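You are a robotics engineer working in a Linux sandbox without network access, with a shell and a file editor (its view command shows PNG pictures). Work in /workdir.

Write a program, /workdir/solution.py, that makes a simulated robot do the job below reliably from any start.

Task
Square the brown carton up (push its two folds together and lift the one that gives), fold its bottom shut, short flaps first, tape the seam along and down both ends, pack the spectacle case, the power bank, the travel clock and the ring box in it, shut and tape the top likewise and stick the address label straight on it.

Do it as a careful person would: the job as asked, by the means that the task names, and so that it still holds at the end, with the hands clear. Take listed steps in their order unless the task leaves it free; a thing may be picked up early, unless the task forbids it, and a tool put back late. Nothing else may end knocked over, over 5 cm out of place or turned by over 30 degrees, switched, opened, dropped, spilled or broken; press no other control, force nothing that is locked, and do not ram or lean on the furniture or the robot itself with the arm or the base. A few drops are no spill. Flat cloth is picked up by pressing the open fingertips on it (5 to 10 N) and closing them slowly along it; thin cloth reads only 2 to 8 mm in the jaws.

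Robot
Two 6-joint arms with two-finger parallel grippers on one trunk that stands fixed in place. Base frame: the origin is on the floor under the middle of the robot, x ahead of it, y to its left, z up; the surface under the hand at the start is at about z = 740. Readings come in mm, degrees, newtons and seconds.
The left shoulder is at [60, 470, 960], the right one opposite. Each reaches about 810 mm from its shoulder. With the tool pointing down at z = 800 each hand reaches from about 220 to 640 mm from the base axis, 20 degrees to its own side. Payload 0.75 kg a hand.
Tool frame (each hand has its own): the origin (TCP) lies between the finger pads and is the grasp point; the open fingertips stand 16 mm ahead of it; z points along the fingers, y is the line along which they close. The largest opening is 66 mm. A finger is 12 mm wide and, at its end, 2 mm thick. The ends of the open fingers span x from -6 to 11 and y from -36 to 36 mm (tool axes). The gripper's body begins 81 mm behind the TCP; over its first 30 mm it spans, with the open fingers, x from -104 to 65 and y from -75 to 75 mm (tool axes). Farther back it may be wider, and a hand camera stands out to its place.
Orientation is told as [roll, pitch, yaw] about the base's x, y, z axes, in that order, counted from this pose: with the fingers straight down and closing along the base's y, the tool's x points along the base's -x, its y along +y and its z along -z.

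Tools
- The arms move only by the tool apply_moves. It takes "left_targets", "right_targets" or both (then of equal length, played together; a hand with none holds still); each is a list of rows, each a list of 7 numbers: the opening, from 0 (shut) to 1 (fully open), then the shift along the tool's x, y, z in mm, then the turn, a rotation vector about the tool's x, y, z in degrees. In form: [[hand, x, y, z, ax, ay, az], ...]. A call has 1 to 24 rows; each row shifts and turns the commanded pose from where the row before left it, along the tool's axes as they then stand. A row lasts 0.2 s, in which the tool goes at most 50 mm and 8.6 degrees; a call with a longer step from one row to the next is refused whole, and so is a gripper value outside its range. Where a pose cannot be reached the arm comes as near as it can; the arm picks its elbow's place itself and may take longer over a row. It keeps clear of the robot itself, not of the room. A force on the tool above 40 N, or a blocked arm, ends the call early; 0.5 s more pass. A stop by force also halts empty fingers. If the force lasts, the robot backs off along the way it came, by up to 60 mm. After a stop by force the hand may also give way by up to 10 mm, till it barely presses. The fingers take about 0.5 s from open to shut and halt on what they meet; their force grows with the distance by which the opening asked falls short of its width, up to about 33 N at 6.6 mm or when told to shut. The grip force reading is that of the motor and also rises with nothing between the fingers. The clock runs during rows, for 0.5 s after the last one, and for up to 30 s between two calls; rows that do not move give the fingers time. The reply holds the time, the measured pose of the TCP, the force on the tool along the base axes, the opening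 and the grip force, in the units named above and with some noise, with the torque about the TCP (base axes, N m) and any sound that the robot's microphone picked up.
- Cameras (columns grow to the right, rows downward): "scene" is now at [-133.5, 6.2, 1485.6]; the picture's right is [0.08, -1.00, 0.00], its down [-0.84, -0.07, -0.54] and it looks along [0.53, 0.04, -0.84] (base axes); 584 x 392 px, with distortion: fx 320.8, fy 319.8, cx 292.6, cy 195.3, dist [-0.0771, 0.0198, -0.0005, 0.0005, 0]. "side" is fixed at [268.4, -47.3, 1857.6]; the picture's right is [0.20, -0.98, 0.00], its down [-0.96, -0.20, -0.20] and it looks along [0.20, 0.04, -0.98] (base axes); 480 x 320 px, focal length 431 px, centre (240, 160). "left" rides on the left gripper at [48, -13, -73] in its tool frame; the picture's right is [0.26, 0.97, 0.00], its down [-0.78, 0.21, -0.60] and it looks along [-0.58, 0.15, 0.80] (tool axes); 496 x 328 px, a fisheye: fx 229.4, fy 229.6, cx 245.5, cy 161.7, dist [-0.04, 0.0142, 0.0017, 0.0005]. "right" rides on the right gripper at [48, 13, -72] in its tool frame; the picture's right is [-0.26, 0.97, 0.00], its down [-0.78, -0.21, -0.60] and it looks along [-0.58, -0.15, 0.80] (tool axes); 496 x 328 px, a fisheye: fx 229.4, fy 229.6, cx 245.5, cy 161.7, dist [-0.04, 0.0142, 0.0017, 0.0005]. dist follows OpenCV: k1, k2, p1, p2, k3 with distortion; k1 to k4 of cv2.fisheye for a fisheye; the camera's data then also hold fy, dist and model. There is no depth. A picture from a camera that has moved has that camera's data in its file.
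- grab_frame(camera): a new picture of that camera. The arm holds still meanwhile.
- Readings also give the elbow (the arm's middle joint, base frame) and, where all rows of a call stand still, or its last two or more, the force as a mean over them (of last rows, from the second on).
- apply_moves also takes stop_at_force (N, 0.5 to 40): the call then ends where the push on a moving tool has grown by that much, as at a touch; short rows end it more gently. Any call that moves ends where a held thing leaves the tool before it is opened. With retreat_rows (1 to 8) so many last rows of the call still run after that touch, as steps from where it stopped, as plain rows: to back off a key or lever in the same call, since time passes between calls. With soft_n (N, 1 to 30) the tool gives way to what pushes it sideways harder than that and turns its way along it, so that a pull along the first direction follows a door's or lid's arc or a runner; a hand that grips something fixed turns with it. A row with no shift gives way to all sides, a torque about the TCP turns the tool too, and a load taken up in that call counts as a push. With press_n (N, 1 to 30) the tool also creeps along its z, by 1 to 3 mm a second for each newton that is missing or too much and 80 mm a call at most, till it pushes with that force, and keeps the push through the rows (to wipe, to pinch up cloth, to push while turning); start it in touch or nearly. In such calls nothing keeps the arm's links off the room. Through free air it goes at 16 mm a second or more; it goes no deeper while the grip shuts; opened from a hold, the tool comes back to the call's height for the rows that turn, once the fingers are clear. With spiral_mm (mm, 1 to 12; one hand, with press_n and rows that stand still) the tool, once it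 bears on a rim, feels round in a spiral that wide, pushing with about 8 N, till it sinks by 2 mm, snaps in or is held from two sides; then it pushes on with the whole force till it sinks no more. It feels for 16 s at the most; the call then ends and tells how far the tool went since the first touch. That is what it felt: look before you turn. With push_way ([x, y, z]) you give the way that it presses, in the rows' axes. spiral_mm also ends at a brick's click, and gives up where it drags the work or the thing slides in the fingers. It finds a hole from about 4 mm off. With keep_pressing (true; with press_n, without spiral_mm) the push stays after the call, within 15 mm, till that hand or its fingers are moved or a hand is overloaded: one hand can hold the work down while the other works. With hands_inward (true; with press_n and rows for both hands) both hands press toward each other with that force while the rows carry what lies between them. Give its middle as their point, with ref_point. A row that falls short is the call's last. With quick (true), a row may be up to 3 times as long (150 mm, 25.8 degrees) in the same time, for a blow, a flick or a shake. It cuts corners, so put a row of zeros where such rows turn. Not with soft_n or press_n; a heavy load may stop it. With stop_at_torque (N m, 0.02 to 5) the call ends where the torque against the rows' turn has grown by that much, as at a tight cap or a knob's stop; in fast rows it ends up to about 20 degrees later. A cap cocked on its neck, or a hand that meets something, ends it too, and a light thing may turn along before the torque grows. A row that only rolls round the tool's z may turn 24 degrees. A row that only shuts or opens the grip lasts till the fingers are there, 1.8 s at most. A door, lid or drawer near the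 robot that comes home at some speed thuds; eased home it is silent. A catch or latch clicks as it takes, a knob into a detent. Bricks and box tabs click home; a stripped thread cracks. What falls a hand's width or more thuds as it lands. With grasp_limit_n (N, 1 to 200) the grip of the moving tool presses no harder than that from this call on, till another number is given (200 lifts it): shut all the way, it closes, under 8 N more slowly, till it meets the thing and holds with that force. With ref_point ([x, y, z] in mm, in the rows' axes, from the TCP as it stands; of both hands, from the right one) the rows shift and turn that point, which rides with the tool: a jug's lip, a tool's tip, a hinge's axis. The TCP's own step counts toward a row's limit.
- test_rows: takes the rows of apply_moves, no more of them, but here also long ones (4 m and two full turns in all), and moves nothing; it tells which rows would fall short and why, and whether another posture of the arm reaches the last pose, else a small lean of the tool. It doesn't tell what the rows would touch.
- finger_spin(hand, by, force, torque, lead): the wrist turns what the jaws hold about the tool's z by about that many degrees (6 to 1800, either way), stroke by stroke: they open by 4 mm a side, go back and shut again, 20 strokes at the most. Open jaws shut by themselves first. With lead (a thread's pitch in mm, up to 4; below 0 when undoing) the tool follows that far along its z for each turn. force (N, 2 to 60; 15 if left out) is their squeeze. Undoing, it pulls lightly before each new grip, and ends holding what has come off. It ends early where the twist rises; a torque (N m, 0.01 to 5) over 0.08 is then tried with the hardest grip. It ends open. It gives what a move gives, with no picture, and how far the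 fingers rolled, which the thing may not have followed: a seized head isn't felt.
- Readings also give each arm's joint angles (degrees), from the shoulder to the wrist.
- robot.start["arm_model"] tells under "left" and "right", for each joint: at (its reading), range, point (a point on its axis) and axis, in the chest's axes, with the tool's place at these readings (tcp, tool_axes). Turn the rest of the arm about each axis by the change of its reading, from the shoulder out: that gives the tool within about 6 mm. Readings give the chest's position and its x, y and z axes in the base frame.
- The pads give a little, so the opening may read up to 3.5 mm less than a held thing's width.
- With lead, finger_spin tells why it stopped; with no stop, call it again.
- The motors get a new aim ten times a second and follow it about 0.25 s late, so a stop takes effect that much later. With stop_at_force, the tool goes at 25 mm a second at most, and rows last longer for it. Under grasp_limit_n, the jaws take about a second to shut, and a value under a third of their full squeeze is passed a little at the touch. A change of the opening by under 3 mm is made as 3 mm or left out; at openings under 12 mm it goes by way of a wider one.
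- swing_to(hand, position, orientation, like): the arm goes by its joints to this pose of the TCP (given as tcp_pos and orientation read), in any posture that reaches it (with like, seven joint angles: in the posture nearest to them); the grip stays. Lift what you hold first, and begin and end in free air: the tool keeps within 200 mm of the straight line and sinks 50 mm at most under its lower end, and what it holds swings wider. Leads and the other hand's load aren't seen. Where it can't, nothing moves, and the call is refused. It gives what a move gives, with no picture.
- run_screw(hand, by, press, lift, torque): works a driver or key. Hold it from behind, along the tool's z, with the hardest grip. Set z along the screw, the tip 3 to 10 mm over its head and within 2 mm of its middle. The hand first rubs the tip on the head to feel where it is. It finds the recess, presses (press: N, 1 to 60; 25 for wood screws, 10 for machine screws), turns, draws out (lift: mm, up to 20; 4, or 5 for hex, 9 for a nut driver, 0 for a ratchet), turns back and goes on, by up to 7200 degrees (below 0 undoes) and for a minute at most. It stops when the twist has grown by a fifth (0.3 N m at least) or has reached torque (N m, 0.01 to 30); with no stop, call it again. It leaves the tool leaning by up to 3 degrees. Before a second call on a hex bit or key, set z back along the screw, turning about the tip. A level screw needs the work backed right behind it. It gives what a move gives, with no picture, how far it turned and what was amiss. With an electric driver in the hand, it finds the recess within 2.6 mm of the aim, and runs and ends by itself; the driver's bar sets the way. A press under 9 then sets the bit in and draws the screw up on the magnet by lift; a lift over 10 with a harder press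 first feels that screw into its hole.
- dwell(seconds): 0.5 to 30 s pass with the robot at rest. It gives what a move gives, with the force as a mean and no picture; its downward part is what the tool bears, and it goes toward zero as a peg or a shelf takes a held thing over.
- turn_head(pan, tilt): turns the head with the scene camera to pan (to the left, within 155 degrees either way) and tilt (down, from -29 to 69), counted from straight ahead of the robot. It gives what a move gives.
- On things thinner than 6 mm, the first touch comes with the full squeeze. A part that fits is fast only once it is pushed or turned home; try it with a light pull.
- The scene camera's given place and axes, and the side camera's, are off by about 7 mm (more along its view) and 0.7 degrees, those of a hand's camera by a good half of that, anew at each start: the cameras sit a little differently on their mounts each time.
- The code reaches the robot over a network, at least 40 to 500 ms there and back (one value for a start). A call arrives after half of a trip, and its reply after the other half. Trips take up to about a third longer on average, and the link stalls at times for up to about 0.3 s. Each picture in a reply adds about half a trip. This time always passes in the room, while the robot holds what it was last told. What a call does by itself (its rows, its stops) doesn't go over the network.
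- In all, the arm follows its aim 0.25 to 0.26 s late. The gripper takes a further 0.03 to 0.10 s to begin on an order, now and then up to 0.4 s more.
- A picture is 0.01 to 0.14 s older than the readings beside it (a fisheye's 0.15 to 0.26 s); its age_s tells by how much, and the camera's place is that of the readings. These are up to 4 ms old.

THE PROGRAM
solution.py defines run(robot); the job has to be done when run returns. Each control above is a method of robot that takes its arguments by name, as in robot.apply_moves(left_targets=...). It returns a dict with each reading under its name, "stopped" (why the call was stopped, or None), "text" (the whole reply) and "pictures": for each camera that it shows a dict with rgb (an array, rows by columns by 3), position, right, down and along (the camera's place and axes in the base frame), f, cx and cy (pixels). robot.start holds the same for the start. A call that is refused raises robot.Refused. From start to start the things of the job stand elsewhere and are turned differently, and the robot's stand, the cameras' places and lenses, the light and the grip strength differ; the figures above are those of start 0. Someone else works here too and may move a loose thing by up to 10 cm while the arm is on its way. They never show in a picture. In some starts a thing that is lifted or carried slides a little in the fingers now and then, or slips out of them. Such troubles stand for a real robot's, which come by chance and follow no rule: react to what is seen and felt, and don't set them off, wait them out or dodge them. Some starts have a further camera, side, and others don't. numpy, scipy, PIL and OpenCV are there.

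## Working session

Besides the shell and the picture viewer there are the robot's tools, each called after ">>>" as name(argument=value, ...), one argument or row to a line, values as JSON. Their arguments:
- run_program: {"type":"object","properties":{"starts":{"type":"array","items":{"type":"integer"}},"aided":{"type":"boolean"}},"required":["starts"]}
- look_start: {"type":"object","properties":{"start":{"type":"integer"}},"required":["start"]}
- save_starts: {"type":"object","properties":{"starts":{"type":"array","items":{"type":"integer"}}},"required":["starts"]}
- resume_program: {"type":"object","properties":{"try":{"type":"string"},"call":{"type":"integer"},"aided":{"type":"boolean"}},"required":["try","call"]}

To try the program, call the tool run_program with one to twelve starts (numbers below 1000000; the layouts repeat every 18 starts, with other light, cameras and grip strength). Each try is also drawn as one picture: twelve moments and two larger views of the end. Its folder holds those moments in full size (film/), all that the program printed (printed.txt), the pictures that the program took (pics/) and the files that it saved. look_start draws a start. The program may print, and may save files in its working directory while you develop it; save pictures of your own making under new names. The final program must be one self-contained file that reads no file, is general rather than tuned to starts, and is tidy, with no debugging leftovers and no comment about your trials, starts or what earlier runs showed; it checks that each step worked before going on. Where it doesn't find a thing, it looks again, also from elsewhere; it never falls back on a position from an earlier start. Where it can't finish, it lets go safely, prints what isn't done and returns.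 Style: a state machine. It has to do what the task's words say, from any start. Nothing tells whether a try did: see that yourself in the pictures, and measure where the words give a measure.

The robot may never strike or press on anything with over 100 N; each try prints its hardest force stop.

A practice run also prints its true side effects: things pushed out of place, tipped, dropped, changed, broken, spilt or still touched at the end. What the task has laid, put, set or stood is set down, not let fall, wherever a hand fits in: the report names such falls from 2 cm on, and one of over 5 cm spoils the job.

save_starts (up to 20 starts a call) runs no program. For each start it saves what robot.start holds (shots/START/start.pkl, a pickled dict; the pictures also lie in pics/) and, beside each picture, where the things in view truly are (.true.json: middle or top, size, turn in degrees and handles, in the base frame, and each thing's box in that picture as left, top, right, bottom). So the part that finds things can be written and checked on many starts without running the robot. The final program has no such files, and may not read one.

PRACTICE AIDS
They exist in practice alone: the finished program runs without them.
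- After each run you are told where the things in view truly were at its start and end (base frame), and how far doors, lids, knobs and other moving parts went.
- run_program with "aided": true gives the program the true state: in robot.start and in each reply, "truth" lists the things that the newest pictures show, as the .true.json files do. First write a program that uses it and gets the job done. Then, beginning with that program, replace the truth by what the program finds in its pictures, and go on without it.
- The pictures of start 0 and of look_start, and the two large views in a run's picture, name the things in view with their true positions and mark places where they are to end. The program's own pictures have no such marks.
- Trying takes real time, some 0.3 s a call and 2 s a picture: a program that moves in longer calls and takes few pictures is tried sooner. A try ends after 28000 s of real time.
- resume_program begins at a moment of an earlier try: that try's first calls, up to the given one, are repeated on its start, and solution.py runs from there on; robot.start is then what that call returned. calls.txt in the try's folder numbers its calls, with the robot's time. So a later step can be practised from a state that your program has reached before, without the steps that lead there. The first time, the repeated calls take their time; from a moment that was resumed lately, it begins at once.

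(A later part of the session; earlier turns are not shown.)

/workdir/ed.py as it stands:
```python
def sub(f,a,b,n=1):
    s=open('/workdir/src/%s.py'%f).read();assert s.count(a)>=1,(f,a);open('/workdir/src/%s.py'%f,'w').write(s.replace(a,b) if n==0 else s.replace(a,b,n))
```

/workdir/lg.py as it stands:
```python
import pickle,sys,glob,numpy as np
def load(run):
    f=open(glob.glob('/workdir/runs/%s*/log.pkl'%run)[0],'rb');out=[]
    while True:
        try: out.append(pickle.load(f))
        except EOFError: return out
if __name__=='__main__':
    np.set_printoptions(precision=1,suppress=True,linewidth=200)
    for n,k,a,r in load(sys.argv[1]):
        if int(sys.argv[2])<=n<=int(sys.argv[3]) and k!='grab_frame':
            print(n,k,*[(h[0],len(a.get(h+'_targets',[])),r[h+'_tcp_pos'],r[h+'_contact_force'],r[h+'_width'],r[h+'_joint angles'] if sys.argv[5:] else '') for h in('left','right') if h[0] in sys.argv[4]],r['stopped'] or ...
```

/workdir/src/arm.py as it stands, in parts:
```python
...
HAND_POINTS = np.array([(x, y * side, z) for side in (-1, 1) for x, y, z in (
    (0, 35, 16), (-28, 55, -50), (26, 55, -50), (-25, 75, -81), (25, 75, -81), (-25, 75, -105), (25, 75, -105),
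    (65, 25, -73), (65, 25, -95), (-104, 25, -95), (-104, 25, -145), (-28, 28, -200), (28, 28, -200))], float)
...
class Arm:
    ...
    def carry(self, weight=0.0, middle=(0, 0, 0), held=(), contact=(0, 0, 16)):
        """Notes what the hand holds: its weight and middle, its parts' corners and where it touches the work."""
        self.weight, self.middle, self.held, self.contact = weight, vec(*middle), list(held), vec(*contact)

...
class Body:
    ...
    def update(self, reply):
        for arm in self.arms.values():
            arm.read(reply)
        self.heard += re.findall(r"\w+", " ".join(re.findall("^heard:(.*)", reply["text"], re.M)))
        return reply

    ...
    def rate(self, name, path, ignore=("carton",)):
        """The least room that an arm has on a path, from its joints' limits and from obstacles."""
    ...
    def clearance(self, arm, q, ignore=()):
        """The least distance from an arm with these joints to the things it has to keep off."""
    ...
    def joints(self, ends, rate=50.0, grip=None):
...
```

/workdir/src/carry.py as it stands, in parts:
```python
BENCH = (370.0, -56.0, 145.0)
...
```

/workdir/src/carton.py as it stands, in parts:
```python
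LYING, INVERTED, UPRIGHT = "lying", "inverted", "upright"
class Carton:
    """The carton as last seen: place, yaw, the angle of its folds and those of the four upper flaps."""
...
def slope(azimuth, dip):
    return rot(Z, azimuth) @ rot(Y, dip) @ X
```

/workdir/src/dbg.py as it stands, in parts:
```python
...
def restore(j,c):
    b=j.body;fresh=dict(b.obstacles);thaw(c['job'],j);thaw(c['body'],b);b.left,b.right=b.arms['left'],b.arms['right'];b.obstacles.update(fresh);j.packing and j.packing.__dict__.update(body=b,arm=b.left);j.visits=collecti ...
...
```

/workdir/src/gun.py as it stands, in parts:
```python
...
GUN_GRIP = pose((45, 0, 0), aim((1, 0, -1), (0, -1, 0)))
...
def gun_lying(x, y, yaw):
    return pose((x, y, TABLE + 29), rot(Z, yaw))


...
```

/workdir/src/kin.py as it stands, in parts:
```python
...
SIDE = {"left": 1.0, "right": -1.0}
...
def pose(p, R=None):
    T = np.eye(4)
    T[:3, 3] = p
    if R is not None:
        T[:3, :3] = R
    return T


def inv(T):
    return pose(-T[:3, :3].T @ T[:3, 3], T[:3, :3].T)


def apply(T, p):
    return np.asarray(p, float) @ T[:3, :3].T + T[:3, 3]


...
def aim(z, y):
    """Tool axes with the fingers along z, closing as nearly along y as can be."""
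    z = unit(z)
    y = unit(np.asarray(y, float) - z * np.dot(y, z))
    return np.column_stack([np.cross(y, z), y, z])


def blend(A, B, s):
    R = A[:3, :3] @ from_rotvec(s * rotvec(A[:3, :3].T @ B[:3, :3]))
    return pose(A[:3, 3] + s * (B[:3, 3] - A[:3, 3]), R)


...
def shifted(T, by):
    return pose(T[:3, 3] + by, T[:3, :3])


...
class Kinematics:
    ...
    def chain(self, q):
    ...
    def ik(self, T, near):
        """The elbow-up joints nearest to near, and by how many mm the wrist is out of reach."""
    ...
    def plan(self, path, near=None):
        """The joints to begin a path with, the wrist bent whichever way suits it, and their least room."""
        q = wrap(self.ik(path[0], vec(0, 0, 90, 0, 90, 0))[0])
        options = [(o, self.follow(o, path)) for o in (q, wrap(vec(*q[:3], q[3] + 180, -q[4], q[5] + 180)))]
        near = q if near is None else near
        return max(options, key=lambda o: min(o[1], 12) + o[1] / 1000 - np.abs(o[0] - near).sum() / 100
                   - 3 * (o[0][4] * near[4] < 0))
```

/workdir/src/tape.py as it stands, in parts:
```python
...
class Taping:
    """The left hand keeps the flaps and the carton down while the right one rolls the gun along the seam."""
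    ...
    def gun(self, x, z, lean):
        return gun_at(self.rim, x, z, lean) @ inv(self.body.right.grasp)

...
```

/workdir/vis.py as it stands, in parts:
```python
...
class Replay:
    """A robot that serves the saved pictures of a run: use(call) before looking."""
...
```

```bash
cd /workdir; cat runs/094_start21/printed.txt | cut -c1-160; python3 lg.py 094_start21 238 262 r j | cut -c1-220; ls runs/094_start21/pics | tail -12
```

```text
cal 0.97 0.29
  see 332 -13 93 91 0.58/86
  seat [ 0.9 -0.7 -3.8] 0.62/68
  seat [ 3.5  1.2 -7.7] 0.44/56
247 row 11 (right hand): the force on the tool passed its limit at 40 N (the readings ar
248 row 9 (right hand): the force on the tool passed its limit at 40 N (the readings are
FAILED lay_gun: an arm was stopped 248
  seat [-0.4  0.3  0.3] 0.41/52
258 row 12 (right hand): the force on the tool passed its limit at 40 N (the readings ar
259 row 11 (right hand): the force on the tool passed its limit at 40 N (the readings ar
FAILED lay_gun: an arm was stopped 259
  seat [-0.  -0.5 -0.2] 0.42/50
270 row 12 (right hand): the force on the tool passed its limit at 40 N (the readings ar
271 row 9 (right hand): the force on the tool passed its limit at 40 N (the readings are
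FAILED lay_gun: an arm was stopped 271
  seat [0.1 0.3 0.1] 0.39/50
283 row 13 (right hand): the force on the tool passed its limit at 40 N (the readings ar
284 row 10 (right hand): the force on the tool passed its limit at 42 N (the readings ar
FAILED lay_gun: an arm was stopped 284
290 row 10 (right hand): the force on the tool passed its limit at 40 N (the readings ar
291 row 10 (right hand): the force on the tool passed its limit at 40 N (the readings ar
leaving: an arm was stopped
not done: tape the bottom, pack the spectacle case, pack the power bank, pack the travel clock, pack the ring box, fold the top shut, tape the top, stick the la
238 apply_moves ('r', 0, [200.3, 67.9, 1178.2], [-1.0, -11.3, -10.3], 21.9, [87.1, 25.2, 0.0, 42.7, -34.7, 82.7, 23.7]) 
239 apply_moves ('r', 0, [200.4, 67.9, 1178.1], [0.0, -10.2, -9.8], 21.9, [87.1, 25.2, 0.0, 42.6, -34.7, 82.7, 23.7]) 
240 apply_moves ('r', 24, [385.0, -57.4, 1184.2], [12.5, 12.2, 4.6], 21.6, [43.5, 8.1, 0.0, 68.3, 25.1, 62.7, 36.3]) 
241 apply_moves ('r', 23, [507.7, -291.3, 1281.5], [2.3, 1.3, -5.6], 21.6, [5.1, -7.5, 0.0, 91.8, 78.4, 44.9, 47.1]) 
242 apply_moves ('r', 19, [377.1, -444.5, 875.9], [1.1, -2.8, -5.0], 21.6, [-21.1, 1.1, 0.0, 144.9, 77.5, 45.0, 48.5]) 
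243 dwell ('r', 0, [377.1, -444.5, 875.8], [1.4, -2.6, -4.7], 21.6, [-21.1, 1.0, 0.0, 144.9, 77.5, 45.0, 48.5]) 
245 apply_moves ('r', 12, [374.2, -442.7, 784.8], [-3.2, 3.5, -1.5], 21.6, [-25.7, 29.3, 0.0, 145.9, 103.3, 55.8, 7.0]) 
246 apply_moves ('r', 3, [373.7, -442.6, 782.2], [-4.3, 3.1, -4.1], 21.6, [-25.7, 30.0, 0.0, 145.7, 103.5, 56.0, 6.5]) 
247 apply_moves ('r', 14, [375.9, -445.1, 775.7], [0.3, 2.7, 6.0], 21.6, [-26.0, 32.0, 0.0, 145.4, 105.6, 56.7, 4.5]) stopped in row 11 (right hand): the force on the tool passed its limit at 40 N (the readings are from 
248 apply_moves ('r', 18, [376.8, -445.7, 775.5], [-0.2, 1.9, 6.6], 21.6, [-26.0, 32.0, 0.0, 145.4, 106.0, 56.7, 4.5]) stopped in row 9 (right hand): the force on the tool passed its limit at 40 N (the readings are from 
249 apply_moves ('r', 13, [389.7, -452.6, 819.1], [3.7, -2.4, -7.2], 21.6, [-25.9, 22.4, 0.0, 147.2, 106.2, 56.4, 3.6]) 
250 apply_moves ('r', 13, [403.1, -457.6, 870.4], [4.5, -0.3, -7.8], 21.6, [-25.6, 12.0, 0.0, 148.1, 106.1, 56.3, 3.6]) 
251 apply_moves ('r', 12, [417.4, -464.4, 926.4], [2.3, -1.9, -6.9], 21.6, [-25.6, 2.3, 0.0, 147.3, 106.5, 56.2, 3.6]) 
252 swing_to ('r', 0, [417.3, -464.4, 926.4], [3.3, -1.7, -6.5], 21.6, [-25.6, 2.3, 0.0, 147.3, 106.5, 56.2, 3.5]) 
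253 apply_moves ('r', 11, [371.6, -444.1, 867.8], [2.3, -1.0, -4.6], 21.6, [-25.4, 6.2, 0.0, 147.9, 87.6, 51.9, 33.5]) 
254 dwell ('r', 0, [371.7, -444.1, 867.9], [1.4, -1.7, -4.5], 21.6, [-25.4, 6.2, 0.0, 147.9, 87.7, 51.9, 33.5]) 
256 apply_moves ('r', 12, [370.5, -442.1, 779.2], [-3.2, 1.9, -0.6], 21.6, [-25.6, 30.0, 0.0, 146.2, 103.8, 55.2, 6.2]) 
257 apply_moves ('r', 3, [372.9, -443.3, 780.5], [0.1, 1.3, -5.1], 21.6, [-25.5, 30.0, 0.0, 146.0, 104.3, 55.4, 6.2]) 
258 apply_moves ('r', 14, [374.4, -444.3, 773.8], [-0.1, 2.2, 5.8], 21.6, [-25.8, 31.9, 0.0, 145.3, 105.1, 56.0, 5.1]) stopped in row 12 (right hand): the force on the tool passed its limit at 40 N (the readings are from
259 apply_moves ('r', 17, [375.6, -445.1, 773.6], [0.6, 3.2, 7.0], 21.6, [-25.6, 31.9, 0.0, 145.4, 105.7, 55.8, 5.1]) stopped in row 11 (right hand): the force on the tool passed its limit at 40 N (the readings are from 
260 apply_moves ('r', 13, [387.8, -450.5, 817.6], [0.5, 1.3, -4.8], 21.6, [-25.5, 22.1, 0.0, 147.3, 105.8, 55.6, 4.6]) 
261 apply_moves ('r', 13, [404.0, -456.7, 869.6], [1.4, 0.8, -4.6], 21.6, [-25.1, 11.8, 0.0, 148.0, 106.3, 55.4, 4.0]) 
262 apply_moves ('r', 12, [416.5, -462.2, 923.3], [-0.5, -1.9, -7.8], 21.6, [-25.0, 2.3, 0.0, 147.4, 106.1, 55.3, 4.2]) 
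231_scene.json
231_scene.png
279_right.json
279_right.png
291_right.json
291_right.png
303_right.json
303_right.png
317_right.json
317_right.png
325_right.json
325_right.png
```

```bash
cd /workdir; sed -n 1,200p runs/094_start21/notes.txt | tail -50
```

```text
  see 498 -11 0 89 0.68/83
== stand 115
  rooms [(19, -12, 1), (18, -12, 1)]
  see 495 -12 0 90 0.75/67
  held 2.4 2.4 -5.0 -2.0
== stand 129
== bench 129
  rooms [(20, 0, 1), (19, -12, 1)]
  see 332 -12 93 90 0.72/84
  held 2.4 2.4 -1.0 -3.0
  see 371 -54 145 89 0.88/145
== bench 141
== fold_short 141
  see 371 -54 145 89 0.88/91
  short 0.8
  see 368 -54 144 89 0 89 -3 87 0.76/139
== fold_long 158
  see 368 -55 144 89 0.77/125
  long 4.4
  see 366 -54 144 89 53 88 55 87 0.81/129
== take_gun 176
== tape 191
  see 365 -54 144 89 0.88/78
#205 [-148  -52  -32] [-152  -52] [0 0]
#206 [-137  -52  -32] [-140  -55] [0 0]
#207 [-136  -52  -32] [-138  -55] [0 0]
#208 [-138  -50  -32] [-133  -54] [-5 -3]
#209 [-133  -46  -32] [-129  -50] [-12  -7]
#210 [-129  -28  -32] [-128  -35] [-12  -7] rip
#211 [-128   -9  -32] [-128  -16] [-12  -7] rip
#212 [-128    9  -32] [-128    4] [-12  -7] rip
#213 [-136    4  -32] [-139    3] [0 0]
#215 [-113   10    5] [-127   13] [0 0]
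#216 [-98  10   5] [-100   16] [0 0] rip
#217 [-98  12   5] [-100   15] [0 0]
#218 [-20  13   8] [-24  15] [0 0] rip rip
#224 [120  13  12] [123   9] [0 0] rip rip rip
#225 [121  13  25] [120  13] [0 0]
#227 [132  -7  60] [132 -10] [0 0]
#228 [136  -8  60] [131  -8] [0 0]
#229 [131  -8  60] [122 -11] [ 5 -9] rip
#230 [122   1  60] [118  -4] [  9 -15]
#231 [118  -6  60] [115 -10] [  9 -15]
#232 [115 -19  60] [108 -23] [  9 -15] rip
#233 [108 -33  60] [103 -36] [  9 -15]
#234 [103 -34  50] [ 96 -39] [ 11 -13] snap
#235 [165 -52  30] [163 -55] [0 0]
#236 [190  60  16] [189  59] [0 0]
  heard rrrrrrrrrrrs
== lay_gun 239
```

```bash
cd /workdir; ls runs/094_start21/film runs/094_start21/pics | grep -v json | tr '\n' ' '; python3 - <<'E'
from lg import load
import numpy as np
np.set_printoptions(precision=1,suppress=True,linewidth=200)
for n,k,a,r in load('094_start21'):
    if n in (186,187,188,189,190,243,246,247,248,257,258): print(n,k,r.get('right_tcp_pos'),r.get('right_orientation'),r.get('right_width'),r.get('right_ft_torque'))
    if n in (247,248): print(r['text'][:900])
E
cat mont.py
```

```text
runs/094_start21/film: 00_0s.png 01_37s.png 02_80s.png 03_111s.png 04_158s.png 05_215s.png 06_297s.png 07_370s.png 08_425s.png 09_499s.png 10_588s.png 11_683s.png  runs/094_start21/pics: 000_left.png 000_right.png 000_scene.png 000_side.png 006_scene.png 011_left.png 016_left.png 020_left.png 025_left.png 029_left.png 033_left.png 040_right.png 045_right.png 049_right.png 054_right.png 058_right.png 062_right.png 065_scene.png 067_scene.png 069_scene.png 093_scene.png 095_scene.png 124_scene.png 129_scene.png 143_scene.png 147_scene.png 158_scene.png 160_scene.png 171_scene.png 174_scene.png 189_scene.png 191_scene.png 208_scene.png 209_scene.png 215_right.png 218_right.png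 229_right.png 231_scene.png 279_right.png 291_right.png 303_right.png 317_right.png 325_right.png 186 dwell [379.7, -446.5, 815.8] [-0.5, 44.9, -133.5] 65.6 [-0.1, 0.05, -0.01]
187 grab_frame None None None None
188 apply_moves [376.6, -442.0, 769.3] [-1.7, 45.0, -134.2] 65.6 [-0.22, 0.12, -0.12]
189 apply_moves [377.6, -442.6, 770.0] [-1.2, 45.3, -133.9] 21.6 [-0.16, 0.04, -0.01]
190 apply_moves [376.4, -442.9, 797.1] [-1.5, 44.8, -134.2] 21.6 [0.01, 0.06, 0.18]
243 dwell [377.1, -444.5, 875.8] [-1.1, 47.7, -133.8] 21.6 [-0.06, 0.13, 0.23]
246 apply_moves [373.7, -442.6, 782.2] [-2.6, 57.0, -135.0] 21.6 [-0.19, 0.04, 0.0]
247 apply_moves [375.9, -445.1, 775.7] [-2.4, 57.4, -136.1] 21.6 [-1.92, 1.58, -0.31]
t: 590.5
left_tcp_pos: [374.0, 518.9, 1245.5]
left_orientation: [-2.3, -32.2, 12.2]
left_contact_force: [-1.1, -0.7, -1.1]
left_ft_torque: [-0.05, 0.15, -0.02]
left_width: 65.6
left_grip_force: 0.1
left_joint angles: [-9.4, -20.1, 0.0, 79.5, 0.8, 88.4, 2.3]
left_elbow: [14.1, 462.1, 1262.1]
right_tcp_pos: [375.9, -445.1, 775.7]
right_orientation: [-2.4, 57.4, -136.1]
right_contact_force: [0.3, 2.7, 6.0]
right_ft_torque: [-1.92, 1.58, -0.31]
right_width: 21.6
right_grip_force: 33.3
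right_joint angles: [-26.0, 32.0, 0.0, 145.4, 105.6, 56.7, 4.5]
right_elbow: [248.0, -562.0, 1183.0]
right joints allow a turn about the tool's z of: [170.0, -180.0]
chest position: [-0.0, 0.4, 960.1]
chest axes: [[1.0, 0.0001, 0.0001], [-0.0001, 1.0, -0.0003], [-0.0001, 0.0003, 1.0]]
head pan, tilt: [0.0, 50.0]
stops so far: 1, the hardest at 40 N
stopped in row 11 (right hand): the force on the tool passed it
248 apply_moves [376.8, -445.7, 775.5] [-2.5, 57.4, -136.6] 21.6 [-2.0, 1.69, -0.37]
t: 592.9
left_tcp_pos: [374.1, 519.9, 1242.5]
left_orientation: [-2.6, -31.9, 12.3]
left_contact_force: [0.1, 1.0, 0.1]
left_ft_torque: [-0.08, 0.18, -0.01]
left_width: 65.6
left_grip_force: 0.1
left_joint angles: [-9.8, -20.2, 0.0, 80.2, 1.3, 88.1, 2.0]
left_elbow: [12.8, 462.0, 1262.0]
right_tcp_pos: [376.8, -445.7, 775.5]
right_orientation: [-2.5, 57.4, -136.6]
right_contact_force: [-0.2, 1.9, 6.6]
right_ft_torque: [-2.0, 1.69, -0.37]
right_width: 21.6
right_grip_force: 33.2
right_joint angles: [-26.0, 32.0, 0.0, 145.4, 106.0, 56.7, 4.5]
right_elbow: [248.0, -562.0, 1183.0]
left joints allow a turn about the tool's z of: [170.0, -170.0]
right joints allow a turn about the tool's z of: [170.0, -180.0]
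chest position: [-0.0, 0.4, 960.1]
chest axes: [[1.0, 0.0001, 0.0001], [-0.0001, 1.0, -0.0003], [-0.0001, 0.0003, 1.0]]
head pan, tilt: [0.0, 50.0]
stops so far: 2, the hardest at 40 N
st
257 apply_moves [372.9, -443.3, 780.5] [-2.4, 56.4, -135.4] 21.6 [-0.5, 0.37, 0.06]
258 apply_moves [374.4, -444.3, 773.8] [-3.0, 56.6, -136.3] 21.6 [-1.95, 1.63, -0.29]
import sys,cv2,numpy as np
def mont(files,out,cols,scale=1.0,labels=None):
    ims=[cv2.imread(f) if isinstance(f,str) else f for f in files]
    ims=[cv2.resize(i,None,fx=scale,fy=scale,interpolation=cv2.INTER_CUBIC if scale>1 else cv2.INTER_AREA) for i in ims]
    h=max(i.shape[0] for i in ims);w=max(i.shape[1] for i in ims)
    rows=(len(ims)+cols-1)//cols
    M=np.zeros((rows*h,cols*w,3),np.uint8)
    for k,i in enumerate(ims):
        r,c=divmod(k,cols);M[r*h:r*h+i.shape[0],c*w:c*w+i.shape[1]]=i
        l=labels[k] if labels else (files[k][-28:] if isinstance(files[k],str) else str(k))
        cv2.putText(M,l,(c*w+3,r*h+12),0,0.4,(0,255,255),1)
    cv2.imwrite(out,M)
if __name__=='__main__':
    mont(sys.argv[4:],sys.argv[1],int(sys.argv[2]),float(sys.argv[3]))
```

View /workdir/runs/094_start21/film.png

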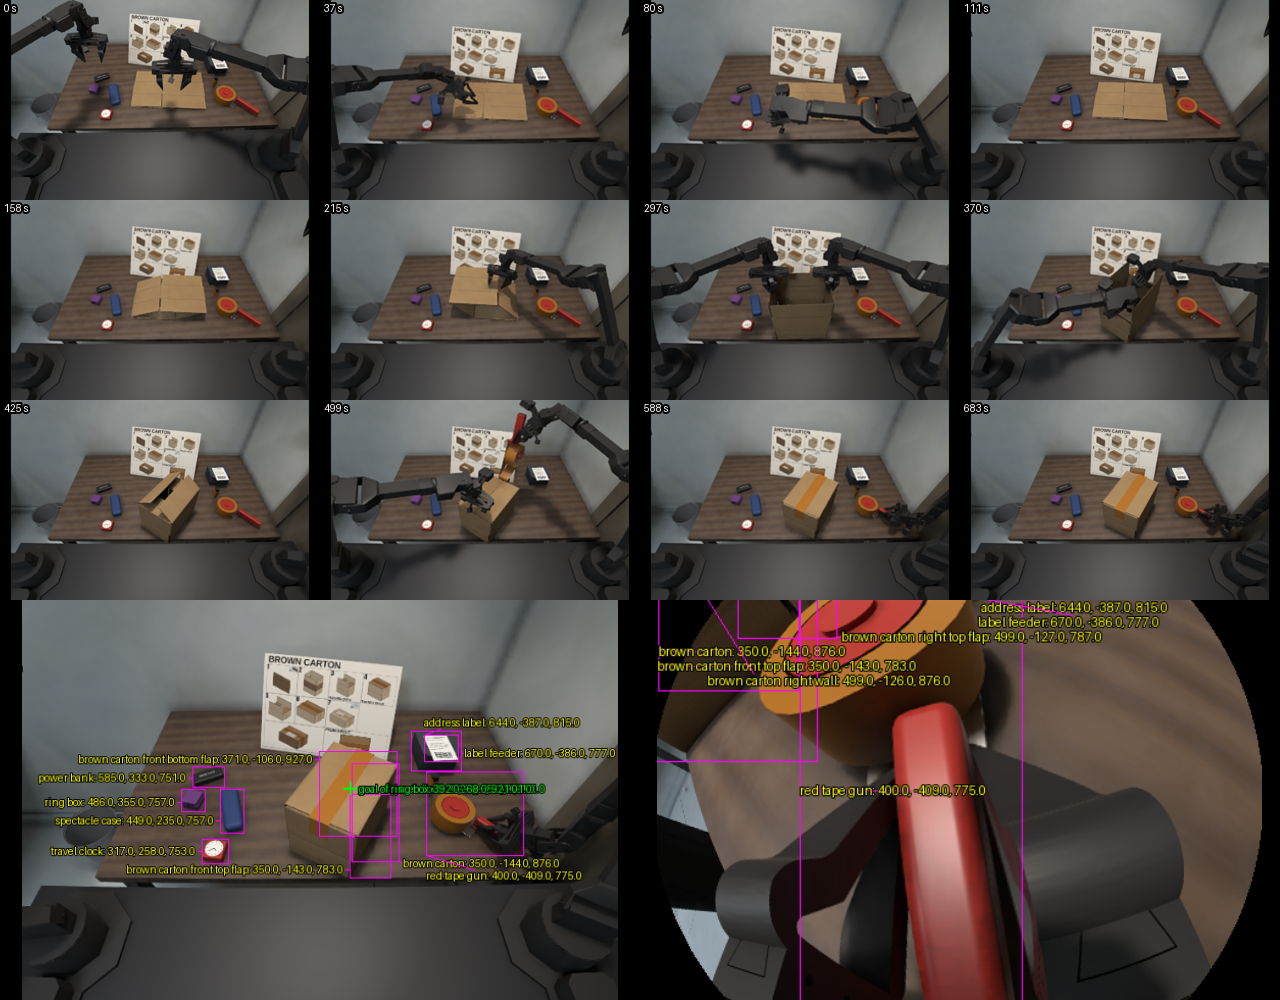

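```bash
cd /workdir; cat runs/094_start27/printed.txt | cut -c1-160; python3 lg.py 094_start27 200 216 r j | cut -c1-260; grep -n TIGHT runs/094_start27/notes.txt; tail -5 runs/094_start27/notes.txt; ls runs/094_start27/film
```

```text
cal 1.01 0.25
206 row 3 (right hand): the arm was blocked (forearm on something outside); the commande
TIGHT 210 right -8 wall -5 [-30  -1 139  60  54  51]
  seat [ 1.  -7.8 -8.1] 0.46/51
TIGHT 263 right -8 wall -2 [-35   7 143  71  58  37]
268 row 15 (right hand): the arm was blocked; the commanded pose is now the measured one
269 row 15 (right hand): the arm was blocked; the commanded pose is now the measured one
FAILED lay_gun: an arm was stopped 269
  seat [ 2.4  6.7 -2.1] 0.48/57
274 row 3 (right hand): the arm was blocked (forearm on something outside); the commande
275 row 9 (right hand): the arm was blocked (forearm on something outside); the commande
FAILED lay_gun: an arm was stopped 275
278 row 4 (right hand): the arm was blocked (forearm on something outside); the commande
FAILED lay_gun: an arm was stopped 278
280 row 4 (right hand): the arm was blocked; the commanded pose is now the measured one
281 row 8 (right hand): the arm was blocked (forearm on something outside); the commande
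FAILED lay_gun: an arm was stopped 281
282 row 4 (right hand): the arm was blocked (forearm on something outside); the commande
286 row 2 (right hand): the arm was blocked (forearm on something outside); the commande
leaving: an arm was stopped
not done: tape the bottom, pack the spectacle case, pack the power bank, pack the travel clock, pack the ring box, fold the top shut, tape the top, stick the la
200 dwell ('r', 0, [354.1, -485.1, 814.9], [8.2, 8.2, 4.3], 65.9, [-31.2, 14.8, 0.0, 142.8, 72.5, 47.1, 31.9]) 
202 apply_moves ('r', 10, [349.3, -484.4, 769.9], [-3.0, 7.9, 8.8], 65.9, [-31.5, 25.1, 0.0, 142.6, 81.3, 44.7, 18.1]) 
203 apply_moves ('r', 3, [350.1, -483.8, 766.3], [-3.2, 11.2, 9.7], 65.9, [-31.3, 26.0, 0.0, 142.3, 81.6, 44.6, 17.0]) 
204 apply_moves ('r', 3, [350.4, -484.0, 765.5], [-7.7, 15.6, 10.6], 65.9, [-31.3, 26.2, 0.0, 142.1, 81.7, 44.5, 17.1]) 
205 apply_moves ('r', 3, [351.8, -485.2, 765.2], [-5.9, 22.8, 15.5], 65.9, [-31.2, 26.2, 0.0, 142.1, 82.2, 44.3, 17.2]) 
206 apply_moves ('r', 3, [351.4, -483.9, 764.7], [-4.9, 7.9, 8.0], 65.9, [-31.0, 26.4, 0.0, 142.0, 82.0, 44.3, 17.3]) stopped in row 3 (right hand): the arm was blocked (forearm on something outside); the commanded pose is now the measured one
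207 apply_moves ('r', 15, [351.1, -483.6, 764.5], [2.9, 5.1, -0.9], 65.9, [-30.9, 26.4, 0.0, 142.0, 81.8, 44.3, 17.5]) 
208 apply_moves ('r', 6, [351.2, -483.6, 764.5], [4.3, 5.5, 0.3], 21.9, [-30.9, 26.4, 0.0, 142.0, 81.8, 44.3, 17.4]) 
209 apply_moves ('r', 10, [351.3, -484.9, 793.0], [6.0, 1.2, -7.4], 21.6, [-31.5, 19.8, 0.0, 142.8, 76.2, 46.0, 26.5]) 
210 apply_moves ('r', 11, [351.4, -485.6, 880.7], [6.9, 1.9, -11.3], 21.6, [-31.4, 0.5, 0.0, 141.1, 59.3, 53.9, 52.7]) 
211 apply_moves ('r', 18, [490.5, -293.7, 1225.0], [-4.5, 0.1, -10.1], 21.6, [5.2, -7.8, 0.0, 92.0, 58.7, 52.9, 51.9]) 
212 apply_moves ('r', 24, [597.4, -221.3, 1160.1], [-19.2, -4.5, -13.7], 21.6, [12.1, 24.4, 0.0, 54.1, 45.9, 66.0, -21.1]) 
213 apply_moves ('r', 8, [615.0, -203.1, 1132.3], [11.6, 2.5, 0.5], 21.6, [13.9, 32.1, 0.0, 44.8, 42.5, 69.0, -39.2]) 
214 apply_moves ('r', 7, [592.2, -208.3, 1062.8], [10.1, 2.7, -0.9], 21.6, [13.9, 30.5, 0.0, 57.7, 42.6, 68.9, -39.5]) 
215 dwell ('r', 0, [592.3, -208.3, 1062.8], [10.5, 2.2, -0.7], 21.6, [13.9, 30.5, 0.0, 57.7, 42.6, 68.9, -39.5]) 
39:TIGHT 191 right -3 wall 21 [-28 -18 148  57  56  39]
#257 [123 -36  43] [124 -41] [10 -9] snap
#258 [165 -52  30] [167 -54] [0 0]
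#259 [190  60  16] [191  59] [0 0]
  heard rrrrrrrrrrrrs
== lay_gun 263
00_0s.png
01_32s.png
02_83s.png
03_115s.png
04_153s.png
05_206s.png
06_301s.png
07_366s.png
08_444s.png
09_478s.png
10_573s.png
11_666s.png
```

View /workdir/runs/094_start27/film.png

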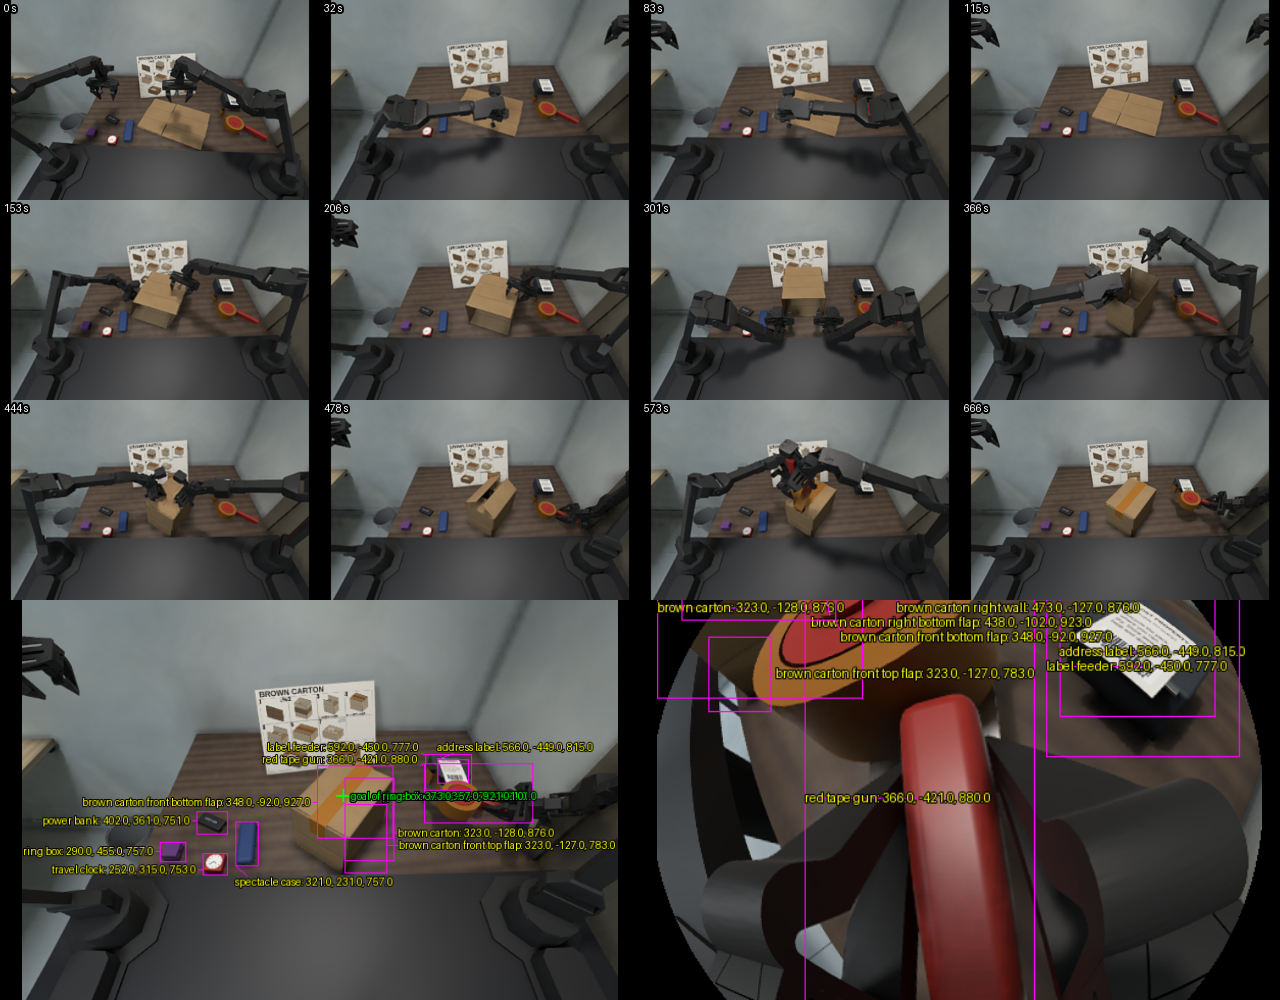

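```bash
cd /workdir; cat > a1.py <<'E'
from vis import *
r=Replay('094_start27');b=r.b;a=b.right
for n,k,ar,x in r.log:
    if k=='grab_frame': continue
    if n in (196,197,198,199,200,202,203,204,205,206,207,209,210,264,265,266,268,269,270,271,272,274,275,276,277,278,279,280,281,282,283,284,285,286):
        b.update(x);T,J,ax=a.kin.chain(a.q)
        P=apply(T,HAND_POINTS)
        print(n,a.q.round(),'el',J[2].round(),'wr',J[3].round(),'hand ymin',P[P[:,1].argmin()].round(),a.force.round(),(x['stopped'] or '')[28:70])
E
python3 a1.py; python3 - <<'E'
import json,glob
for n in (0,1,2,3,4,5,9,11,12,13,15,16):
    t=json.load(open(f'/workdir/shots/{n}/pics/000_scene.true.json'))
    if isinstance(t,dict): t=[v for v in t.values() if isinstance(v,list)][0]
    d={x['name']:x for x in t}
    g=d.get('red tape gun');l=d.get('address label')
    print(n,g and (g['handles'],g['yaw']),l and (l['centre'],l['yaw']))
E
```

```text
196 [-32.   6. 142.  64.  53.  47.] el [ 133. -516. 1254.] wr [ 274. -602. 1004.] hand ymin [ 270. -640.  890.] [-6. 16.  5.] 
197 [-32.   6. 142.  64.  53.  47.] el [ 133. -516. 1254.] wr [ 274. -602. 1004.] hand ymin [ 269. -640.  890.] [-5. 16.  5.] 
199 [-31.  15. 143.  74.  48.  31.] el [ 173. -540. 1237.] wr [ 271. -599.  959.] hand ymin [ 270. -640.  846.] [8. 8. 4.] 
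200 [-31.  15. 143.  74.  48.  31.] el [ 173. -540. 1237.] wr [ 271. -599.  959.] hand ymin [ 270. -640.  846.] [8. 9. 4.] 
202 [-32.  25. 143.  82.  45.  17.] el [ 213. -566. 1209.] wr [ 267. -598.  915.] hand ymin [ 267. -640.  803.] [-3.  8.  9.] 
203 [-31.  26. 143.  83.  45.  16.] el [ 216. -567. 1206.] wr [ 269. -598.  912.] hand ymin [ 269. -640.  799.] [-3. 11. 10.] 
204 [-31.  26. 142.  83.  45.  16.] el [ 217. -567. 1205.] wr [ 269. -598.  911.] hand ymin [ 269. -641.  799.] [-8. 16. 11.] 
205 [-31.  26. 142.  83.  45.  17.] el [ 217. -567. 1205.] wr [ 270. -598.  911.] hand ymin [ 269. -641.  799.] [-6. 23. 16.] 
206 [-31.  27. 142.  83.  45.  17.] el [ 218. -567. 1204.] wr [ 270. -597.  910.] hand ymin [ 270. -640.  798.] [-5.  8.  8.] ): the arm was blocked (forearm on somethi
207 [-31.  27. 142.  83.  45.  17.] el [ 218. -567. 1204.] wr [ 270. -597.  910.] hand ymin [ 270. -640.  798.] [ 3.  5. -1.] 
209 [-32.  20. 143.  77.  47.  26.] el [ 193. -553. 1224.] wr [ 269. -599.  938.] hand ymin [ 267. -640.  825.] [ 6.  1. -9.] 
210 [-32.   1. 141.  60.  55.  52.] el [ 111. -503. 1261.] wr [ 270. -600. 1026.] hand ymin [ 267. -640.  912.] [  7.   2. -11.] 
264 [ 85.  23.  31. -28.  88.  19.] el [  74. -301. 1215.] wr [  96.  -61. 1394.] hand ymin [ 109.  -95. 1378.] [ 2. 16. 11.] 
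265 [35.  1. 80. 12. 76. 26.] el [ 110. -433. 1260.] wr [ 352. -263. 1311.] hand ymin [ 363. -296. 1192.] [12.  9.  4.] 
266 [-14. -22. 130.  53.  63.  33.] el [   4. -456. 1261.] wr [ 281. -527. 1170.] hand ymin [ 335. -576. 1075.] [11. -2.  0.] 
268 [-35.   0. 145.  70.  58.  36.] el [ 107. -504. 1261.] wr [ 250. -603. 1017.] hand ymin [ 268. -639.  904.] [ 2.  1. -6.] d): the arm was blocked; the commanded pos
269 [-34.   4. 144.  70.  57.  36.] el [ 125. -515. 1257.] wr [ 258. -603. 1002.] hand ymin [ 271. -636.  888.] [ 3. -0. -5.] d): the arm was blocked; the commanded pos
270 [-34.   4. 144.  70.  57.  36.] el [ 125. -515. 1257.] wr [ 258. -603. 1002.] hand ymin [ 271. -636.  888.] [ 3.  1. -4.] 
271 [-34.   6. 144.  70.  58.  37.] el [ 132. -519. 1254.] wr [ 260. -604.  996.] hand ymin [ 269. -634.  880.] [-12.  17.   2.] 
272 [-34.   6. 144.  70.  58.  37.] el [ 132. -519. 1254.] wr [ 260. -604.  996.] hand ymin [ 269. -634.  880.] [-11.  18.   2.] 
274 [-33.   7. 144.  71.  57.  35.] el [ 137. -522. 1253.] wr [ 261. -603.  992.] hand ymin [ 272. -634.  876.] [-1.  4. -4.] ): the arm was blocked (forearm on somethi
275 [-33.   9. 144.  72.  56.  32.] el [ 147. -528. 1249.] wr [ 263. -602.  982.] hand ymin [ 275. -634.  867.] [-1.  3. -0.] ): the arm was blocked (forearm on somethi
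276 [-32.   2. 143.  72.  56.  33.] el [ 115. -506. 1260.] wr [ 264. -600. 1016.] hand ymin [ 287. -640.  906.] [ -3.   9. -10.] 
277 [-32.   2. 143.  72.  56.  33.] el [ 115. -507. 1260.] wr [ 264. -600. 1017.] hand ymin [ 288. -640.  906.] [-6. 10. -9.] 
278 [-33.   3. 143.  71.  58.  33.] el [ 122. -512. 1258.] wr [ 264. -603. 1010.] hand ymin [ 286. -640.  898.] [ 0.  1. -2.] ): the arm was blocked (forearm on somethi
279 [-33.   3. 143.  71.  58.  33.] el [ 122. -512. 1258.] wr [ 263. -603. 1010.] hand ymin [ 286. -640.  898.] [-0.  4. -2.] 
280 [-33.   4. 143.  70.  59.  33.] el [ 127. -515. 1256.] wr [ 263. -603. 1004.] hand ymin [ 283. -637.  890.] [-2.  4. -0.] ): the arm was blocked; the commanded pose
281 [-33.   5. 143.  69.  59.  34.] el [ 130. -517. 1255.] wr [ 264. -603. 1001.] hand ymin [ 282. -636.  887.] [-1.  2. -2.] ): the arm was blocked (forearm on somethi
282 [-33.   6. 143.  69.  60.  34.] el [ 132. -519. 1254.] wr [ 264. -603.  998.] hand ymin [ 281. -634.  884.] [-1.  4. -1.] ): the arm was blocked (forearm on somethi
283 [-33.   6. 143.  70.  60.  34.] el [ 135. -521. 1253.] wr [ 264. -605.  996.] hand ymin [ 280. -634.  974.] [ 7. 26.  9.] 
284 [-33.   6. 143.  70.  60.  34.] el [ 135. -521. 1253.] wr [ 264. -605.  996.] hand ymin [ 280. -634.  974.] [ 7. 25.  9.] 
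286 [-33.   6. 143.  70.  60.  33.] el [ 135. -521. 1253.] wr [ 264. -604.  995.] hand ymin [ 282. -634.  880.] [ 0. 12.  7.] ): the arm was blocked (forearm on somethi
0 ([[373.0, -480.0, 769.0]], 49.0) ([642.0, -410.0, 815.0], -60.0)
1 ([[357.0, -474.0, 769.0]], 45.0) ([605.0, -410.0, 815.0], -90.0)
2 None ([664.0, -377.0, 815.0], -115.0)
3 ([[344.0, -488.0, 769.0]], 44.0) ([644.0, -387.0, 815.0], -86.0)
4 ([[350.0, -454.0, 769.0]], 46.0) ([674.0, -356.0, 815.0], -95.0)
5 ([[454.0, -460.0, 769.0]], 48.0) ([719.0, -375.0, 815.0], -99.0)
9 ([[328.0, -528.0, 769.0]], 53.0) ([566.0, -449.0, 815.0], -92.0)
11 None ([703.0, -361.0, 815.0], -117.0)
12 ([[457.0, -448.0, 769.0]], 50.0) ([725.0, -362.0, 815.0], -100.0)
13 ([[433.0, -471.0, 769.0]], 66.0) ([650.0, -352.0, 815.0], -116.0)
15 ([[400.0, -490.0, 769.0]], 56.0) ([640.0, -454.0, 815.0], -72.0)
16 None ([659.0, -383.0, 815.0], -85.0)
```

```bash
cd /workdir; python3 mont.py v/m.png 2 1.1 runs/094_start27/pics/000_side.png runs/094_start27/pics/000_scene.png runs/094_start27/film/09_478s.png runs/094_start27/film/11_666s.png 2>&1 | tail -1; ls runs/094_start27/pics | grep 000
```

```text
000_left.json
000_left.png
000_right.json
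000_right.png
000_scene.json
000_scene.png
000_side.json
000_side.png
```

```bash
cd /workdir; python3 - <<'E'
from ed import sub
sub('arm','forearm = np.linspace(joints[3], joints[2], 6) - 30 * Z\n','forearm = np.vstack([np.linspace(joints[3], joints[2], 6) - 30 * Z, joints[3] + 38 * SIDE[arm.name] * Y])\n')
E
cat ed.py; cat > a1.py <<'E'
from vis import *
r=Replay('094_start27');b=r.b;a=b.right
restore(r.j,pickle.load(open(glob.glob(r.dir+'/k_take_gun*')[0],'rb')));a=b.right
def G(t): return pose((45,0,0),aim(slope(0,90-t),-Y))
print(np.abs(G(45)-GUN_GRIP).max())
for t in (45,38,31,24,17):
    a.grasp=inv(G(t));out=[]
    for st in (INVERTED,UPRIGHT):
        for d in ((0,0,0),(-14,-14,3),(14,14,-3),(14,-14,-3),(-14,14,3)):
            c=Carton(st,*(np.add(BENCH,d)),90);w=Taping(b,c)
            q,room=a.kin.plan([w.gun(*p) for p in w.COURSE]);out.append(round(room))
    print(t,out,q.round())
for n,(x,y,yaw) in {0:(373,-480,49),3:(344,-488,44),5:(454,-460,48),9:(328,-528,53),13:(433,-471,66),15:(400,-490,56),'9m':(328,-570,53),'3m':(284,-488,44)}.items():
    out=[]
    for t in (45,38,31,24,17):
        g=gun_lying(x,y,yaw)@G(t);a.carry()
        out.append((round(b.rate('right',[shifted(g,120*Z),g],('tools','carton'))),round(a.kin.plan([shifted(g,120*Z),g])[1]),round(b.clearance(a,a.kin.plan([g])[0],[k for k in b.obstacles if k!='wall']))))
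    print(n,out)
E
python3 a1.py
```

```text
def sub(f,a,b,n=1):
    s=open('/workdir/src/%s.py'%f).read();assert s.count(a)>=1,(f,a);open('/workdir/src/%s.py'%f,'w').write(s.replace(a,b) if n==0 else s.replace(a,b,n))
1.1102230246251565e-16
45 [27, 33, 14, 26, 27, 20, 26, 12, 19, 21] [ 16.  33.  68.  49.  61. -51.]
38 [31, 35, 24, 30, 32, 20, 19, 17, 20, 20] [ 16.  31.  76.  58.  54. -61.]
31 [24, 24, 25, 24, 24, 9, 8, 9, 9, 9] [ 15.  29.  83.  70.  50. -72.]
24 [13, 12, 13, 13, 13, 3, 4, 2, 3, 3] [ 15.  29.  88. -97. -47.  96.]
17 [2, 1, 3, 1, 3, 15, 16, 14, 15, 15] [ 15.  29.  93. -83. -47.  83.]
0 [(23, 38, 18), (21, 33, 16), (20, 27, 15), (19, 23, 14), (19, 23, 14)]
3 [(23, 32, 18), (21, 33, 16), (20, 26, 15), (19, 20, 14), (19, 19, 14)]
5 [(23, 37, 18), (21, 31, 16), (20, 27, 15), (19, 27, 14), (19, 30, 14)]
9 [(-3, 35, -8), (1, 36, -4), (7, 32, 2), (15, 27, 10), (19, 24, 14)]
13 [(23, 36, 18), (21, 39, 16), (20, 37, 15), (19, 34, 14), (19, 34, 14)]
15 [(23, 40, 18), (21, 37, 16), (20, 32, 15), (19, 28, 14), (19, 28, 14)]
9m [(-45, 41, -50), (-41, 41, -46), (-35, 35, -40), (-27, 31, -32), (-17, 27, -22)]
3m [(-3, 21, 18), (1, 22, 16), (12, 24, 15), (19, 20, 14), (16, 16, 14)]
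```

```bash
cd /workdir; cat > a1.py <<'E'
from vis import *
r=Replay('094_start27');b=r.b;a=b.right
restore(r.j,pickle.load(open(glob.glob(r.dir+'/k_take_gun*')[0],'rb')));a=b.right
def G(t): return pose((45,0,0),aim(slope(0,90-t),-Y))
for t in (45,33,27):
    a.grasp=inv(G(t));out=[]
    for st in (INVERTED,UPRIGHT):
            c=Carton(st,*BENCH,90);w=Taping(b,c)
            P=[w.gun(*p) for p in w.COURSE];q,room=a.kin.plan(P);print(t,st,round(room));o=[]
            for i,(A,B) in enumerate(zip(P,P[1:])):
                for s in np.linspace(0,1,12): q=a.kin.ik(blend(A,B,s),q)[0]
                o.append(str(q[3:5].round().astype(int)))
            print('  ',*o)
E
python3 a1.py
```

```text
45 inverted 27
   [53 72] [51 77] [14 50] [-27  55] [-69  85] [-70  82] [-51  65] [-34  74]
45 upright 20
   [58 64] [55 68] [19 34] [-35  42] [-71  80] [-72  78] [-57  57] [-38  59]
33 inverted 27
   [67 60] [63 63] [29 33] [-40  39] [-78  72] [-80  70] [-66  52] [-44  56]
33 upright 12
   [75 56] [70 57] [48 21] [-58  28] [-82  70] [-84  69] [-76  48] [-53  46]
27 inverted 18
   [76 55] [71 57] [43 26] [-50  31] [-83  66] [-87  66] [-75  48] [-51  49]
27 upright 2
   [85 53] [80 54] [76 18] [-77  24] [-89  65] [-92  65] [-88  46] [-65  40]
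```

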